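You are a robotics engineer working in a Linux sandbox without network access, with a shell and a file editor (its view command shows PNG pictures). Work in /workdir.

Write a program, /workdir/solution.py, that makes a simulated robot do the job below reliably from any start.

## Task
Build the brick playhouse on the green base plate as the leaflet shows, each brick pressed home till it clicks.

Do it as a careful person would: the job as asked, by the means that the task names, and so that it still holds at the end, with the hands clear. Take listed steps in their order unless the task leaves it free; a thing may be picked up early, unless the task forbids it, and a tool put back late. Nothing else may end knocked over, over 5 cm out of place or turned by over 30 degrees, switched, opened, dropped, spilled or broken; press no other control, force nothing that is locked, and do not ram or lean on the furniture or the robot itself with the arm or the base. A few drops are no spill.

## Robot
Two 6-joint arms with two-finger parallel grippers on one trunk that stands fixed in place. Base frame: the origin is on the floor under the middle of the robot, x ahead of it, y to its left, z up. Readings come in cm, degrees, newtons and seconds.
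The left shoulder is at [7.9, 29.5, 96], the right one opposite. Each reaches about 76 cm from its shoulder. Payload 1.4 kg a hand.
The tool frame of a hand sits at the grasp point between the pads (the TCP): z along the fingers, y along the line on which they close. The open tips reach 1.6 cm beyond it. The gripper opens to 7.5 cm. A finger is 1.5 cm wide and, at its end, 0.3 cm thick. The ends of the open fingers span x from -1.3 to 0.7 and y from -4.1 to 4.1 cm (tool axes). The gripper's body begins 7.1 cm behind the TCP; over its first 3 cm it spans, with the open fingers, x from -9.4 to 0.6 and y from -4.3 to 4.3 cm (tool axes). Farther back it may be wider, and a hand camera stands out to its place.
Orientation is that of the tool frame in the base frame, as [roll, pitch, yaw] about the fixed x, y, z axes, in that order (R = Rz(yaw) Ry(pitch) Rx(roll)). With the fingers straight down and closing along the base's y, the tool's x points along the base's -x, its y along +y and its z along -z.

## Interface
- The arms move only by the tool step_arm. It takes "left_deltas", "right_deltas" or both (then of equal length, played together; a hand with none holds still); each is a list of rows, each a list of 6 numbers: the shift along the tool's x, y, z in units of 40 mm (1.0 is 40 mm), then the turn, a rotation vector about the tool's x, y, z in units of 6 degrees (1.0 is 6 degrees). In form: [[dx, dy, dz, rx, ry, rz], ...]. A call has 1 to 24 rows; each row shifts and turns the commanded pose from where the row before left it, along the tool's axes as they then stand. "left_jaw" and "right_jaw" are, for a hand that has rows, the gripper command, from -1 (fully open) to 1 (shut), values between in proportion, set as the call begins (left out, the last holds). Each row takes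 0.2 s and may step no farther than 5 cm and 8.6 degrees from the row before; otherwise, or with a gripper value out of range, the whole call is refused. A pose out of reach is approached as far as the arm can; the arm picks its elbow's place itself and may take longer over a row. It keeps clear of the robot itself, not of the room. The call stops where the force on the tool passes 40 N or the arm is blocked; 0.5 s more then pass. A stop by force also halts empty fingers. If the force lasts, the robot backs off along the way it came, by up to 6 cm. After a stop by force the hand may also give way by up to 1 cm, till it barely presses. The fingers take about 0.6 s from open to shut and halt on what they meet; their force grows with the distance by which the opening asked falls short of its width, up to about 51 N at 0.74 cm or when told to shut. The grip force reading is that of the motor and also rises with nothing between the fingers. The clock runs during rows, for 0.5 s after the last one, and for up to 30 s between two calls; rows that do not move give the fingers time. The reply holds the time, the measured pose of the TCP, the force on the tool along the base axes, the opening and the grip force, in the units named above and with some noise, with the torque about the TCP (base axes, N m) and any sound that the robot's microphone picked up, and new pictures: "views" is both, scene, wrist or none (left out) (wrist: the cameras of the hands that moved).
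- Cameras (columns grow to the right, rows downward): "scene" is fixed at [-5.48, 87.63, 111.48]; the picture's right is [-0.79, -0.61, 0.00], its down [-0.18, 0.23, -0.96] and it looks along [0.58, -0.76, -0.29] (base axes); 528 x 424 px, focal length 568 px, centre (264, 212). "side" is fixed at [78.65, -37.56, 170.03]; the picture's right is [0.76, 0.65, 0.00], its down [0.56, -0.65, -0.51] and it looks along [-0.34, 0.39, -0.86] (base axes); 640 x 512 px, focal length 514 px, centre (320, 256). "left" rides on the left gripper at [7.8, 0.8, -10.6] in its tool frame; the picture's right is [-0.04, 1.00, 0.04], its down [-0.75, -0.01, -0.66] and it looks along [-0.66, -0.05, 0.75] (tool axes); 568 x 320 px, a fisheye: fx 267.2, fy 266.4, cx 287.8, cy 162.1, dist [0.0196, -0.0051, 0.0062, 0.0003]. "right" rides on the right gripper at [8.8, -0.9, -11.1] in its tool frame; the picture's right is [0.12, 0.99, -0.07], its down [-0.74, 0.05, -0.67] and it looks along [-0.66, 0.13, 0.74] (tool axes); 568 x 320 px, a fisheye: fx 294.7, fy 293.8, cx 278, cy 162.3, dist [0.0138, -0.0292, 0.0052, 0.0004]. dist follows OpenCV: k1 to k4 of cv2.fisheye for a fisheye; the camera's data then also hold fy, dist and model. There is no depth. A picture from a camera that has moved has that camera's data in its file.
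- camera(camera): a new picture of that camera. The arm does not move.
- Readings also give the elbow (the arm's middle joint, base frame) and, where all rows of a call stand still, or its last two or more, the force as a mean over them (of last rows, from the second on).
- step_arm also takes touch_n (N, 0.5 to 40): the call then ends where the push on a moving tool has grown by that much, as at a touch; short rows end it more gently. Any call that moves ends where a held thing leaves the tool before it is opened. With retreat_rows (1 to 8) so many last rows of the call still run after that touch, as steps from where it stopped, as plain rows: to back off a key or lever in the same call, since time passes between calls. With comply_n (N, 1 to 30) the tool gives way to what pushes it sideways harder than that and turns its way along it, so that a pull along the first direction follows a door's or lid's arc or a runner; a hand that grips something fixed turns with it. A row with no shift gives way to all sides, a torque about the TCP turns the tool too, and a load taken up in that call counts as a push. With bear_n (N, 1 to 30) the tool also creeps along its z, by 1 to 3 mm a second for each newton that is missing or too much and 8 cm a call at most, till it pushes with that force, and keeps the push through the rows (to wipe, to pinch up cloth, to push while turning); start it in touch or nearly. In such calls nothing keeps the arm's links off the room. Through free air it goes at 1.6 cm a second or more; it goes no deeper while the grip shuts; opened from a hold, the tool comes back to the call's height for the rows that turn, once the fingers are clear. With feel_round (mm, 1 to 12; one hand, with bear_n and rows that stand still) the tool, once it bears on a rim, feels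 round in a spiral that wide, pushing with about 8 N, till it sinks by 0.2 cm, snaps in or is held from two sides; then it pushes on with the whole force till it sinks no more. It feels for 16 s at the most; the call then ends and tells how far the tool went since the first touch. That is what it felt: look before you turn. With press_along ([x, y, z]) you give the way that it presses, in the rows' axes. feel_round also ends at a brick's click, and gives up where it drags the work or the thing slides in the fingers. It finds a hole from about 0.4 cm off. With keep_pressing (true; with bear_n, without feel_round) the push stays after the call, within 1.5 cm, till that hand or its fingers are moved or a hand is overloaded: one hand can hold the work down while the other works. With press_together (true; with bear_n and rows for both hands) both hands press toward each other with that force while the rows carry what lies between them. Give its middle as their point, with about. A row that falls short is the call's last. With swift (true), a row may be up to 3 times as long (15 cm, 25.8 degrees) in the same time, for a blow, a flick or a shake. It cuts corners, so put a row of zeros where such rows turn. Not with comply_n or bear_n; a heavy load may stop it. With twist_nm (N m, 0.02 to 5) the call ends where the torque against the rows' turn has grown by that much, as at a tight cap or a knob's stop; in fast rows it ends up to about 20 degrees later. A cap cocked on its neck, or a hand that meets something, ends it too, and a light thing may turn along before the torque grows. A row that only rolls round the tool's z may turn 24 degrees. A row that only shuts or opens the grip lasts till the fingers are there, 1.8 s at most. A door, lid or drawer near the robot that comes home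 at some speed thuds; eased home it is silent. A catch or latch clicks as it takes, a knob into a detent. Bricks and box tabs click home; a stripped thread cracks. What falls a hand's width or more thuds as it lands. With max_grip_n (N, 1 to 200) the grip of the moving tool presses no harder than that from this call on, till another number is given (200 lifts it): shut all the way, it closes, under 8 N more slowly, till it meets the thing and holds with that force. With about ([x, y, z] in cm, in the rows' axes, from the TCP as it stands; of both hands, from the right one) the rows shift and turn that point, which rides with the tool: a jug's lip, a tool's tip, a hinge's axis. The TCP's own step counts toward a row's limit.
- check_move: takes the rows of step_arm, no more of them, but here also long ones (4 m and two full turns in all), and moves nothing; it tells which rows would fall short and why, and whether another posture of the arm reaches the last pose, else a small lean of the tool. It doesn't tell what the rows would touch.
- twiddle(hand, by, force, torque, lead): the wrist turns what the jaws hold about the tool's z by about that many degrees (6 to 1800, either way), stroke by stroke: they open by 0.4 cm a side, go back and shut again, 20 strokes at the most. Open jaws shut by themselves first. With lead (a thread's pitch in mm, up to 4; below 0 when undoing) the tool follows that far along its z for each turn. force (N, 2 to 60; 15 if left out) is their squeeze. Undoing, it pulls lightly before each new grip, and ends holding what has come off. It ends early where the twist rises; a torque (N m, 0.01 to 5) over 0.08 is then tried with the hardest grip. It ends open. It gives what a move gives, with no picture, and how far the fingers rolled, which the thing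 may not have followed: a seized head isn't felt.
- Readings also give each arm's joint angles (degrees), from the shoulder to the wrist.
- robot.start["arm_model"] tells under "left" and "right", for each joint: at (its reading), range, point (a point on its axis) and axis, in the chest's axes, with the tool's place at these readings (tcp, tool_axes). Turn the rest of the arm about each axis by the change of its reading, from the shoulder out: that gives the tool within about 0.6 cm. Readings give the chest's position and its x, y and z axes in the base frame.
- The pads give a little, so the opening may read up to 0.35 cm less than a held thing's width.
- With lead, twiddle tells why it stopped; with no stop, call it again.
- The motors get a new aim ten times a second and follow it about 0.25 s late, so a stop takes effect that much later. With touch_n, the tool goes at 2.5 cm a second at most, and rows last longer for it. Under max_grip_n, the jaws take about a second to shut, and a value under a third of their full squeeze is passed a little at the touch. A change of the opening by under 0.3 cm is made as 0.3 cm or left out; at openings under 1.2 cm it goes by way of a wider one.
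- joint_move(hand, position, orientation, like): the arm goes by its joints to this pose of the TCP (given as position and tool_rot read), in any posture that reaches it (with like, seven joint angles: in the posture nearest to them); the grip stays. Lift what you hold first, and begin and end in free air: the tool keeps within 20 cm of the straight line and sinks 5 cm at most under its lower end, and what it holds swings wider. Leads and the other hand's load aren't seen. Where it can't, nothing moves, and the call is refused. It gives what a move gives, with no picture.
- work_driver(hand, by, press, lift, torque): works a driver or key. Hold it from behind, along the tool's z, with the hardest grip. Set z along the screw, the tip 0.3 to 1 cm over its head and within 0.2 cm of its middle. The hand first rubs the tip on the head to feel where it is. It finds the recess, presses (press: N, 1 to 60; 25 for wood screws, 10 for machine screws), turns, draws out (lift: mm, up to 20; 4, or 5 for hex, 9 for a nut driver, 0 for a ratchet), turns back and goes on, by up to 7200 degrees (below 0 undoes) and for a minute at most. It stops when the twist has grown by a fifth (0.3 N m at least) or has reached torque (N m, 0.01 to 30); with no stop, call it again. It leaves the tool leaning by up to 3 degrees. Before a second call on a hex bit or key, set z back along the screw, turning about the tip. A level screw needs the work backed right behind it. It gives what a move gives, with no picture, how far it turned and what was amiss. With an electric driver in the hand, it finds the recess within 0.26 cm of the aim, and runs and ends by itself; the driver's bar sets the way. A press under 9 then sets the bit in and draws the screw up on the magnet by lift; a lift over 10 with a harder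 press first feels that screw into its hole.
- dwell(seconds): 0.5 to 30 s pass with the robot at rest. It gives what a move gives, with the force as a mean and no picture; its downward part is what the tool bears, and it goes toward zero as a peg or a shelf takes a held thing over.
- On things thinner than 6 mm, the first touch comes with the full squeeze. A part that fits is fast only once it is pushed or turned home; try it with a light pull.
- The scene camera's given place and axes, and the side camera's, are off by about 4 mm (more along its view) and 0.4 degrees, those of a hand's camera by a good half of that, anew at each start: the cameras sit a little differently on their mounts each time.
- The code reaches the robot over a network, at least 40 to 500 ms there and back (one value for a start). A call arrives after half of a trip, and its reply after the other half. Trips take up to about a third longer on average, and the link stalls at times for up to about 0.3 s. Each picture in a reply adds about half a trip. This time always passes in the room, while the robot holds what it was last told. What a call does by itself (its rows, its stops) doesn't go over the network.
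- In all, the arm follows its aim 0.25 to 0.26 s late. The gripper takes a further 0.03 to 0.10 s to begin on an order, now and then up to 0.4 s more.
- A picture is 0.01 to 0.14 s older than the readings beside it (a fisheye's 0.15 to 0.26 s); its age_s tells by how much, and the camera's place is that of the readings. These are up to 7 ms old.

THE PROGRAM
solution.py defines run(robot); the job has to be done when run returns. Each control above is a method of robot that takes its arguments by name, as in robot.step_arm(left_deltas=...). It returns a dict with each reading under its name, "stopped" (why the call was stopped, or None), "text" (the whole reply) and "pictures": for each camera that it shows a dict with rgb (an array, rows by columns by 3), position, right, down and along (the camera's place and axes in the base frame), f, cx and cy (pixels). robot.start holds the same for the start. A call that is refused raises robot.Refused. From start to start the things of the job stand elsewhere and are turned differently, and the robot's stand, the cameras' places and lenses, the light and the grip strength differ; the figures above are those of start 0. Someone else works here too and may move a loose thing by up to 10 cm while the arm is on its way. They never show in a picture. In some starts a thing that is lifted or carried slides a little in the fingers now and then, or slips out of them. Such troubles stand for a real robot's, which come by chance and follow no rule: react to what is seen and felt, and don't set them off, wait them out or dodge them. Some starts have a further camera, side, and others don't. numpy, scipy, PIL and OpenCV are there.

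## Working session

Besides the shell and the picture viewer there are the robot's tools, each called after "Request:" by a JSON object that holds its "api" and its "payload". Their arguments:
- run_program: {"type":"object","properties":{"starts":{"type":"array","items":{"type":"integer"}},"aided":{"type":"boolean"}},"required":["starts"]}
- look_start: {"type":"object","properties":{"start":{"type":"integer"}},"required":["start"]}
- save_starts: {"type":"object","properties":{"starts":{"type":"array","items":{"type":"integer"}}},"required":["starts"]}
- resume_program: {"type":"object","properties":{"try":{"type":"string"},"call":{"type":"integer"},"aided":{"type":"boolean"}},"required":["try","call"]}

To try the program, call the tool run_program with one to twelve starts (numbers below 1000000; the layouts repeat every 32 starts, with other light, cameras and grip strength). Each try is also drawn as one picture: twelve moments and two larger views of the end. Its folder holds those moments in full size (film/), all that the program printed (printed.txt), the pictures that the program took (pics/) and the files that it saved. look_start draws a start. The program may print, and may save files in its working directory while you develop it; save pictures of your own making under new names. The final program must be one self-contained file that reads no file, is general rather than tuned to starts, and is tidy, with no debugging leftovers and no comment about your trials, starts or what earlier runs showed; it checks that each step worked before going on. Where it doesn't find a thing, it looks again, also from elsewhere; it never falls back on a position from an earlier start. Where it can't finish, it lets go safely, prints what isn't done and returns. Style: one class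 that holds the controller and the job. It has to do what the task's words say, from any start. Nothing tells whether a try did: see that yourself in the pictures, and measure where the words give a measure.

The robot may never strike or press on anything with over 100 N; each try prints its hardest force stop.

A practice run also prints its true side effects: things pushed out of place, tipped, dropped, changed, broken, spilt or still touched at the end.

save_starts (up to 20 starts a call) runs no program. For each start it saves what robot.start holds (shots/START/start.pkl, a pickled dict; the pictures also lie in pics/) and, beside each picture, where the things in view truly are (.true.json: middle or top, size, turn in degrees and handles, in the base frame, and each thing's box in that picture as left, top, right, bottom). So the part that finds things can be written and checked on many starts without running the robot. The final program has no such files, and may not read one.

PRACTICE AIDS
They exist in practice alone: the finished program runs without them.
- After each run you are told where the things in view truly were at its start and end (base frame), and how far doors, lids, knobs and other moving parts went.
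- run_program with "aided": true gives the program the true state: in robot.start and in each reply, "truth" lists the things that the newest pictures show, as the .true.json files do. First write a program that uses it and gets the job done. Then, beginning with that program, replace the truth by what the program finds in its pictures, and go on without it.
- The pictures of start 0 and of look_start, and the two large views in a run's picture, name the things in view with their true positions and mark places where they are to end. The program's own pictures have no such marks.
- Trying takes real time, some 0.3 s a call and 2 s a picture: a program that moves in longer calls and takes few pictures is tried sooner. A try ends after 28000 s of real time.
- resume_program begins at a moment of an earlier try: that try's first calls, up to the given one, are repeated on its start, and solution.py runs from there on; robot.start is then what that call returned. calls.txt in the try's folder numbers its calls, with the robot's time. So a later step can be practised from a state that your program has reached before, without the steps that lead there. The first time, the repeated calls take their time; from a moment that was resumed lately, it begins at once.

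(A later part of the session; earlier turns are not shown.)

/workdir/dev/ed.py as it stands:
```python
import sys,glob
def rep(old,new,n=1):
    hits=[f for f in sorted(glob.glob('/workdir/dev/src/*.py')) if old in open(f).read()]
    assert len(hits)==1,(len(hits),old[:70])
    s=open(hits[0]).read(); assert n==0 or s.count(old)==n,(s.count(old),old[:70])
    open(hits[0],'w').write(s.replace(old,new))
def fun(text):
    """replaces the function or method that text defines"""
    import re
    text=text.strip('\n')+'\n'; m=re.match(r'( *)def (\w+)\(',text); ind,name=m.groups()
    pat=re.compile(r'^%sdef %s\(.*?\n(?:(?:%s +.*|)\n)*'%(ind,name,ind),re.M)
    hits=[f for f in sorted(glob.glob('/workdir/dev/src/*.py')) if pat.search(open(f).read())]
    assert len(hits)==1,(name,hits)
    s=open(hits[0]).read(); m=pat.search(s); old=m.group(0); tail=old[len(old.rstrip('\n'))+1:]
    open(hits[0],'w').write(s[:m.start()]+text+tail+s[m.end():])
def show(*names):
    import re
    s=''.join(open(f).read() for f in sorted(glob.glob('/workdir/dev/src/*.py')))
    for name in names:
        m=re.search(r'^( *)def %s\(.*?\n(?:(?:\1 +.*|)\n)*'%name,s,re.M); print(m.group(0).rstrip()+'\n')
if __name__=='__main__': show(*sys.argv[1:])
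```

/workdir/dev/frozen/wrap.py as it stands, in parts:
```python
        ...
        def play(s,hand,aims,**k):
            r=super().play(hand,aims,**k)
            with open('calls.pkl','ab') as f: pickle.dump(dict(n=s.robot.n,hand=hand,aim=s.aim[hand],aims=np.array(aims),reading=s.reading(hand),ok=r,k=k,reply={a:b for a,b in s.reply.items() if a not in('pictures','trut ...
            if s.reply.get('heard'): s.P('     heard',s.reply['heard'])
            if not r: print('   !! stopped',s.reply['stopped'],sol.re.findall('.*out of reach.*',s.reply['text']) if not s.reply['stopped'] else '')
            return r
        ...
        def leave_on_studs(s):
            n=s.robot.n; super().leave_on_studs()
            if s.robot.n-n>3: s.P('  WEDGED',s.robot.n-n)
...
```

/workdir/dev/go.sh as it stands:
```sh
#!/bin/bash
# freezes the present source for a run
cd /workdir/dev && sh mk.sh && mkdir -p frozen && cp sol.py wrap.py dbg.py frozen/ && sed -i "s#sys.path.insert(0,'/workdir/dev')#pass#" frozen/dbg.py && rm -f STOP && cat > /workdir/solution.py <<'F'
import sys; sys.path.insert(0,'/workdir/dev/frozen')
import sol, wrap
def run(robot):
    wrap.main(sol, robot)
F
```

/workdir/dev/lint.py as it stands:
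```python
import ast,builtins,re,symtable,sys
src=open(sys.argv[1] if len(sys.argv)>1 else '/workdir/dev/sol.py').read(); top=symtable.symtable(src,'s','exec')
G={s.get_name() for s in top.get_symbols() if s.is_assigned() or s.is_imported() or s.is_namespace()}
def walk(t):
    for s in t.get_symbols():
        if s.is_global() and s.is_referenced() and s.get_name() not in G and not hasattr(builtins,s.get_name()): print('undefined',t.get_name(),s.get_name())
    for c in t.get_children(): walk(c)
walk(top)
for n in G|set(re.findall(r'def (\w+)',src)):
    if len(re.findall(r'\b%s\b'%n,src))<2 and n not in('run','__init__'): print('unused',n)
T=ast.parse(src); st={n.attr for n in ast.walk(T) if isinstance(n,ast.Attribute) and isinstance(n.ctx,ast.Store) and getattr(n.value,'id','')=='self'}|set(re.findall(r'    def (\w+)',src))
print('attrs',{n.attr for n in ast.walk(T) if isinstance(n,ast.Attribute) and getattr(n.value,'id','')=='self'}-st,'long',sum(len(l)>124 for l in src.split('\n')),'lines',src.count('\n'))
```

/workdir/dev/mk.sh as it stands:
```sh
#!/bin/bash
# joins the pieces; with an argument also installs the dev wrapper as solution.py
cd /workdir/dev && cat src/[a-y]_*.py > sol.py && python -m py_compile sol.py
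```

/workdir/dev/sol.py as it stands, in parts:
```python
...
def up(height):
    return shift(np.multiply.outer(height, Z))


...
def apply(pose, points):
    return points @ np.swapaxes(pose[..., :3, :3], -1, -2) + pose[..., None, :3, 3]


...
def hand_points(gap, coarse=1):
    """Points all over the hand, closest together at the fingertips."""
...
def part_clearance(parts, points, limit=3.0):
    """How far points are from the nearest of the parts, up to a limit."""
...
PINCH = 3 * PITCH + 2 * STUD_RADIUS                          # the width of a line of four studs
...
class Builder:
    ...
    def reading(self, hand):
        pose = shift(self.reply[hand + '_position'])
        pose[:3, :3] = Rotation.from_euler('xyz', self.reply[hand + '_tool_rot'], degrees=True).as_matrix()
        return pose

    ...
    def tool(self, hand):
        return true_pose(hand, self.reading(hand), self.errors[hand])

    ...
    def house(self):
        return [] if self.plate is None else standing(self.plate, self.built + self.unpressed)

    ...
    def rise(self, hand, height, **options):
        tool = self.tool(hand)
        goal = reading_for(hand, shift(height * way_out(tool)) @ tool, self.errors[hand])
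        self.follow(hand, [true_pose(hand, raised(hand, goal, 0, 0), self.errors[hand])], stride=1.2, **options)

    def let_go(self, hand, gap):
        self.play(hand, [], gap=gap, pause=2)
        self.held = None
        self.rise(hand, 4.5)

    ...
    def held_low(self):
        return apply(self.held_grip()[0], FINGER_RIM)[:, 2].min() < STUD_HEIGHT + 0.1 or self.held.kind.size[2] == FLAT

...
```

```bash
cd /workdir/dev && cat > /tmp/e1.py <<'EOF'
import sys; sys.path.insert(0,'/workdir/dev')
from ed import rep, fun
fun('''    def let_go(self, hand, gap):
        """Opens the shut fingers to the gap and lifts them.

        Fingertips that open against studs would take those along, so then they rise gripping neither way.
        """
        width = self.held.width if self.held else self.gap(hand) + 0.1
        for tries, slack_gap in enumerate(width + np.array([0.035, 0, 0.07, -0.03, 0.1] * 2)):
            self.play(hand, [], gap=gap, pause=2)
            if self.gap(hand) > gap - (0.09 if gap < width + 0.3 else 0.15):
                self.held = None
                return self.rise(hand, 4.5)
            self.play(hand, [], gap=0, pause=1)
            self.play(hand, [], gap=slack_gap, pause=2)
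            if not tries:
                self.rise(hand, 0.8)
            gap = width + 0.5
        raise LookupError('the fingertips are caught between the studs')
''')
fun('''    def leave_on_studs(self):
        """Lets go of a brick on the house, opening as wide as there is room for."""
        hand, width = self.held.hand, self.held.width
        self.play(hand, [up(0.1) @ self.reading(hand)], stride=1)
        gaps = [gap for gap in width + np.array([1.6, 1.1])
                if part_clearance(self.house(), apply(self.tool(hand), hand_points(round(gap, 1)))).min() > 0.2]
        self.let_go(hand, max(gaps, default=width + (0.2 if self.held_low() else 0.7)))
''')
rep("self.play(hand, [], gap=PINCH - 1, pause=2)", "self.play(hand, [], gap=0, pause=2)")
EOF
python /tmp/e1.py && sh mk.sh && python lint.py; grep -n "leave_on_studs()" src/*.py; python ed.py grips_of 2>/dev/null | head -60; cat wrap.py | head -120
```

```text
attrs set() long 0 lines 2185
src/q_job.py:16:                self.leave_on_studs()
src/q_job.py:56:        self.leave_on_studs()
def grips_of(kind):
    """The ways to hold a part: tool poses in its frame, the widths held, and what speaks against each."""
    found = [(pose, PINCH, 6) for pose in pinches_of(kind)]
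    for closing in (X, Y, Z):
        on_studs, by_lip = closing[2] == 1, closing[0] == 1 and kind.shape == 'slope'
        size = kind.size * (1, 1, FLAT / BRICK if by_lip else 1)
        width = size @ closing + on_studs * STUD_HEIGHT
        if width > 6 or on_studs and size[2] == FLAT:
            continue
        middle = kind.studs[len(kind.studs) // 2] * (1, 1, 0.5) if on_studs else size * Z / 2
        for angle, flip in itertools.product(np.arange(0, 360, 11.25), (1, -1)):
            pointing = turn(closing, angle)[:3, :3] @ np.roll(closing, 1)
            pose = tool_axes(flip * closing, pointing) @ up(-TIP)
            deep = (np.abs(pointing) - 0.001 * size).argmax()
            down = np.eye(3)[deep] * np.sign(pointing[deep])
            aside = np.cross(down, closing)
            spare = 0.06 if on_studs else 0.17 if size[deep] < 1 else 0.42 * size[deep]
            depth = min(size[deep] / 2 - spare - (apply(pose, FINGER_RIM[:2]) @ down).max(), 0.7)
            depth *= np.abs(pointing[deep]) > 0.72 or size[deep] < 1
            depth -= (middle - size * Z / 2) @ down
            end = np.abs(aside) @ size / 2 - 0.9
            others = np.unique((kind.studs - middle) @ aside) if on_studs else (end, -end)
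            variants = [(0, 0, 0)] + [(0, -0.35, 1.5)] * bool(0.4 < spare < 1)
            variants += [(along, 0, 1.5) for along in others if abs(along) > 0.5]
            found += [(shift(middle + along * aside + (depth + deeper) * down) @ pose, width,
                       cost + 3 * (on_studs or by_lip) + 1.5 * closing[1] * (kind is WINDOW))
                      for along, deeper, cost in variants]
    poses, widths, costs = map(np.array, zip(*found))
    return Record(poses=poses, widths=widths, costs=costs)

"""dev wrapper: logs every picture and call"""
import sys,pickle,time,os,traceback,copy
import numpy as np, cv2
cv2.setNumThreads(1)
np.set_printoptions(precision=2, suppress=True, linewidth=190)
def slim(parts): return [dict({k:v for k,v in vars(p).items() if k!='kind'},kind=p.kind.name) for p in parts]
T0=time.time(); MAXT=9
def make(sol):
    class Dev(sol.Builder):
        n=0; pics=0
        def play(s,hand,aims,**k):
            r=super().play(hand,aims,**k)
            with open('calls.pkl','ab') as f: pickle.dump(dict(n=s.robot.n,hand=hand,aim=s.aim[hand],aims=np.array(aims),reading=s.reading(hand),ok=r,k=k,reply={a:b for a,b in s.reply.items() if a not in('pictures','truth')}),f)
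            if s.reply.get('heard'): s.P('     heard',s.reply['heard'])
            if not r: print('   !! stopped',s.reply['stopped'],sol.re.findall('.*out of reach.*',s.reply['text']) if not s.reply['stopped'] else '')
            return r
        def camera_reading(s,h): return super().camera_reading(h) if h in s.reply.get('pictures',{}) else np.eye(4)
        def state(s): return dict(errors=s.errors,plate=s.plate,mat=s.mat,built=len(s.built+s.unpressed),loose=slim(s.loose),held=s.held and slim([s.held])[0],mount=s.mount,palette=s.palette,aim=s.aim,parked=s.parked)
        def picture(s,hand,*a,**k):
            st=copy.deepcopy(s.state())
            v=super().picture(hand,*a,**k)
            with open('views.pkl','ab') as f: pickle.dump(dict(i=s.pics,call=s.robot.n,hand=hand,reply=s.reply,before=st,plate=s.plate,errors=s.errors,studs=v.plate_studs),f)
            v.i=s.pics; s.pics+=1
            return v
        def P(s,*a): print('[%d|%d]'%(s.robot.n,s.pics),*a,flush=True)
        def tr(s,kind,p):
            from dbg import NAMES
            T=[t for t in s.reply.get('truth',[]) if NAMES[t['name']].name==kind.name and np.linalg.norm(np.array(t['centre'])-p)<3]
            return T[0] if T else None
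        def grasp(s,part,onward):
            s.P('pick',part.kind.name,sol.middle_of(part),'lean %d sc %.2f'%(sol.lean(part.pose),part.score)); super().grasp(part,onward)
        def lower(s,hand,part,goal):
            super().lower(hand,part,goal); s.P('  grip',hand,'sc %.2f slant %d'%(part.score,180-sol.lean(goal)),'miss',(s.tool(hand)-goal)[:3,3],{k:round(float(v),2) for k,v in s.longer.items()})
        def leave_on_studs(s):
            n=s.robot.n; super().leave_on_studs()
            if s.robot.n-n>3: s.P('  WEDGED',s.robot.n-n)
        def check_grip(s,view):
            p=s.held.pose; super().check_grip(view); d=sol.step_of(sol.inv(sol.shift(p[:3,3]))@s.held.pose@sol.inv(p)@sol.shift(p[:3,3]))
            s.P('  held sc %.2f'%s.held.score,d,'gap',s.gap(s.held.hand))
        def sight_seat(s,sp,**k):
            g=super().sight_seat(sp,**k); h=s.held.hand; T=s.tool(h); ax=sol.unit(T[:3,1]*(1,1,0))
            s.P('  seat',g.miss,'aside',np.array([np.cross(ax,-sol.Z),ax])@g.aside,'rot',sol.step_of(sol.inv(g.goal)@T)[3:].round(1),'Fz',s.reply[h+'_wrist_force'][2]); return g
        def put_down(s,stop): s.P('  put down',stop.pose[:3,3],'lean %d tip %d'%(sol.lean(stop.pose),sol.norm(sol.step_of(stop.tip)[3:]))); s.vanished and s.P('  vanished',[(p.kind.name,sol.middle_of(p).round()) for p in s.vanished]); super().put_down(stop)
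        def approach(s,place,w): s.save(); return super().approach(place,w)
        def land(s,*a): r=super().land(*a); s.P('  engaged',r,s.sounds[s.landing.sounds:],'slant %d'%(180-sol.lean(s.tool(s.held.hand)))); return r
        def off_seat(s,*a): r=super().off_seat(*a); s.P('  off %.2f'%r[1],r[0] and (r[0].pose-a[0].pose@a[0].plate@a[1].pose)[:3,3],s.attempt.hand,'slant %d'%(180-sol.lean(s.attempt.pose))); return r
        def press_home(s,place):
            r=super().press_home(place)
            if r: s.P('  due %d HOME'%s.clicks_due(),s.sounds[s.landing.sounds:],s.landing.presses)
            return r
        def sticks(s): r=super().sticks(); s.P('  STICKS',r); return r
        def press_again(s,places):
            n=[[p is q for q in sol.HOUSE].index(True) for p in places[:1]]; r=super().press_again(places)
            if not r: s.P('  AGAIN',n[0],'due',s.clicks_due())
            return r
        def persist(s,name,step,*a):
            if step==s.press_again: return super().persist(name,step,*a)
            s.P('===',len(s.built),a[0].kind.name if a else name,'t',s.reply['time'],'cpu %d'%time.process_time(),'min %.1f'%((time.time()-T0)/60)); s.troubles=0
            s.save()
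            try: super().persist(name,step,*a)
            except LookupError: traceback.print_exc(file=open('tb.txt','w')); raise
        def recover(s):
            s.troubles+=1
            if s.troubles>MAXT or os.path.exists('/workdir/dev/STOP'): raise KeyboardInterrupt
            super().recover()
        def choose_site(s):
            p=super().choose_site(); s.P('site',s.plate[:2,3],'%d ->'%sol.heading(s.plate[:3,0]),p[:2,3],'%d'%sol.heading(p[:3,0]),s.site_costs(np.array([s.plate,s.plate@sol.turn(sol.Z,180),p])),s.slides_to(p[None])[1].sum()); return p
        def slide_plate(s,way): super().slide_plate(way); s.P('slid',s.plate[:2,3],'%d'%sol.heading(s.plate[:3,0]))
        def dump(s): return {k:v for k,v in vars(s).items() if k not in('robot','reply','yaws','loose','built','held','keep_free','unpressed','vanished')}|dict(loose=slim(s.loose),built=len(s.built),held=s.held and slim([s.held])[0])
        def save(s): pickle.dump(s.dump(),open('state%d.pkl'%s.robot.n,'wb'))
        def restore(s,f):
            d=pickle.load(open(f,'rb')); BY={k.name:k for k in sol.KINDS}; vars(s).update(d)
            if 'landing' not in d: s.sounds=['click']*d['built']
            for p in s.palette.values(): p.yellow=getattr(p,'yellow',.07)
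            s.loose=[sol.Record(**dict(p,kind=BY[p['kind']])) for p in d['loose']]; s.built=sol.HOUSE[:d['built']]; s.held=d.get('held') and sol.Record(**dict(d['held'],kind=BY[d['held']['kind']])); s.robot.n=int(f.split('state')[-1][:-4])
        def survey(s):
            super().survey(); import collections
            c=collections.Counter(p.kind.name for p in s.loose); c.subtract(s.needed())
            s.P('survey',{k:v for k,v in c.items() if v},np.sort([p.score for p in s.loose])[:4],'mat',s.mat.half); pickle.dump(s.state(),open('state.pkl','wb')); return True
    return Dev
class Count:
    def __init__(s,robot): s.r=robot; s.n=0; s.start=robot.start; s.Refused=robot.Refused
    def __getattr__(s,name):
        def f(**k):
            s.n+=1; return getattr(s.r,name)(**k)
        return f
def main(sol,robot,job=None):
    out=sys.stdout; sys.stdout=open('log.txt','w',buffering=1)
    b=make(sol)(Count(robot))
    try:
        if robot.start['time']>0:
            line=min((l.split() for l in open('/workdir/dev/resume.txt')),key=lambda l:sum(np.linalg.norm(pickle.load(open(l[0],'rb'))['aim'][h][:3,3]-robot.start[h+'_position']) for h in sol.SIDE))+[99]; b.restore(line[0])
        if job: job(b)
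        elif robot.start['time']>0:
            if not b.built and b.site is None: b.persist('step 1',b.set_plate)
            for place in sol.HOUSE[len(b.built):len(b.built)+int(line[1])]: b.add_brick(place)
            b.withdraw()
        else: b.build()
    except BaseException: traceback.print_exc(file=open('tb.txt','w')); print('EXC',repr(sys.exc_info()[1]))
    b.P('END built',len(b.built),'t',b.reply['time'],'cpu %d'%time.process_time(),'MB',__import__('resource').getrusage(0).ru_maxrss//1000)
    sys.stdout=out; print('built',len(b.built))
```

```bash
cd /workdir; grep -h "trying again" runs/03[678]*/log.txt | sed 's/^[^:]*: //' | sed 's/the [a-z ]*[0-9]x[0-9] brick/the X/; s/the [a-z ]*window[a-z ]* /the W /' | sort | uniq -c | sort -rn | head -30; cat hops; cd dev; python ed.py land
```

```text
     17 the orange slope is not where it was; trying again
     11 the X is not where it was; trying again
      4 the pictures of the orange slope do not agree; trying again
      3 the grey tile is not where it was; trying again
      3 the base plate has not come along; trying again
      3 the W studs; trying again
      2 the red round brick is not where it was; trying again
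      2 the orange slope has not clicked; trying again
      2 the fingers did not close on the white 3x6 plate as they should; trying again
      2 the base plate is not where it was; trying again
      2 the X; trying again
      2 the X has not clicked; trying again
      2 the X does not go onto its studs; trying again
      1 there is no way to grip the white window; trying again
      1 the white 3x6 plate has not clicked; trying again
      1 the pictures of the white 3x6 plate do not agree; trying again
      1 the left arm was stopped: stopped in row 24 (left hand): the held thing left the tool; the commanded pose is now the measured one; trying again
      1 the base plate has been moved; trying again
      1 the X as they should; trying again
      1 the W was; trying again
      1 something lies where the X was to be put; trying again
#!/usr/bin/env python3
"""hops run:seat ...: aside x,y / height / rot for each landing picture"""
import sys,re,glob
for a in sys.argv[1:]:
    r,n=a.split(':'); T=open(glob.glob(f'/workdir/runs/{r}')[0]+'/log.txt').read()
    blk=[b for b in re.split(r'(?m)^(?=\[\d+\|\d+\] ===)',T)[1:] if re.match(r'\S+ === %s '%n,b)][-1]; out=[]
    for l in blk.split('\n'):
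        m=re.match(r'\[\d+\|(\d+)\] +seat \[(.*?)\] aside \[(.*?)\] rot \[(.*?)\] Fz (\S+)',l)
        if m: z=float(m[2].split()[2]); x,y=map(float,m[3].split()); t=max(map(float,m[4].split()),key=abs); out.append(('P' if float(m[5])>12 else '')+'%d,%d/%d'%(100*x,100*y,100*z)+('r%.1f'%t if abs(t)>1 else '')); last=m[1]
        elif 'heard' in l: out.append(l.split('heard ')[1])
    print(a,blk.split('\n')[0].split(' t ')[0][-22:],'pic<',last,':',' '.join(out))
    def land(self, seat, seen):
        """Sets the held brick on its studs, by sight and in small hops. Tells whether it has come down on them.

        Each hop aims where the studs are most likely to catch it, given the places where they did not.
        """
        self.touches, self.landing = self.touches + 1, Record(sounds=len(self.sounds), presses=0, pulled=False)
        # A part that cannot be pressed in the hand first lands beside its studs, to show later that it has sunk.
        beside = 0.25 * self.plate[:3, 0] if self.held_low() and not seat.wall else -0.04 * seat.away * (seat.wall > 1)
        rest = self.leading(self.held.hand, shift(beside + 0.2 * Z) @ seen.goal)
        offsets = grid(*[np.linspace(-0.24, 0.24, 25)] * 2, [0])
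        hope, scatter = np.exp(-norm(offsets) / 0.03), np.exp(-0.5 * (norm(offsets - offsets[:, None]) / 0.05) ** 2)
        heights, stuck, stops, lift = [], 0, 0, []
        for hop in range(30):
            way = [up(1.1) @ rest] * (hop > 0) + [up(0.4) @ rest, rest]
            if seat.wall and seen.miss[2] > max(seat.wall - 0.4, 0.46):
                way[:-2] = [shift(0.3 * seat.away + z * Z) @ rest for z in (seat.wall + 0.9, max(seat.wall - 1, 0.3))]
            stops += not self.touch_down(lift + way)
            seen, last = self.sight_seat(seat), seen
            height, near = seen.miss[2], seen.least < 0.3 and seen.miss[2] < 0.6
            dragged = norm((seen.goal - last.goal)[:2, 3]) > 0.17
            stuck = stuck + 1 + dragged if hop and near and norm(seen.aside - last.aside) < 0.025 else 0
            top = np.median(heights or [height])
            caught = seen.least < 0.1 + 0.04 * stuck + 0.08 * (hop > 2 and height < top - 0.06)
            if self.held_low():
                caught = seen.least < 0.06 + 0.04 * stuck and (stuck > 1 or height < top - 0.045)
            if self.clicked() or near and caught and self.press_in_hand(seat, seen, stuck):
                return True
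            if stops > 1 or hop > 6 and top > 0.62:
                break
            heights.append(height)
            hope *= 1 - 0.8 * np.exp(-0.5 * (norm(offsets - seen.aside) / 0.03) ** 2)
            error, pivot = seen.aside - offsets[(scatter @ hope).argmax()], (rest @ self.held.pose)[:3, 3]
            step = -(0.6 if hop else 0.85) * error - 0.03 * seat.away * (seat.wall > 1)
            lift, rest = [up(1.1) @ rest], shift(pivot + step) @ turn(-0.6 * seen.twist) @ shift(-pivot) @ rest
        return stuck > 0
```

```bash
cd /workdir && python - <<'EOF'
s=open('dev/wrap.py').read()
s=s.replace("""        def leave_on_studs(s):
            n=s.robot.n; super().leave_on_studs()
            if s.robot.n-n>3: s.P""","""        def let_go(s,*a):
            n=s.robot.n; super().let_go(*a)
            if s.robot.n-n>2: s.P""")
open('dev/wrap.py','w').write(s)
EOF
sh dev/go.sh; cat solution.py; df -h /workdir | tail -1; ls dev/STOP 2>&1
```

```text
import sys; sys.path.insert(0,'/workdir/dev/frozen')
import sol, wrap
def run(robot):
    wrap.main(sol, robot)
/dev/vda        252G   19G   63G  24% /
ls: cannot access 'dev/STOP': No such file or directory
```

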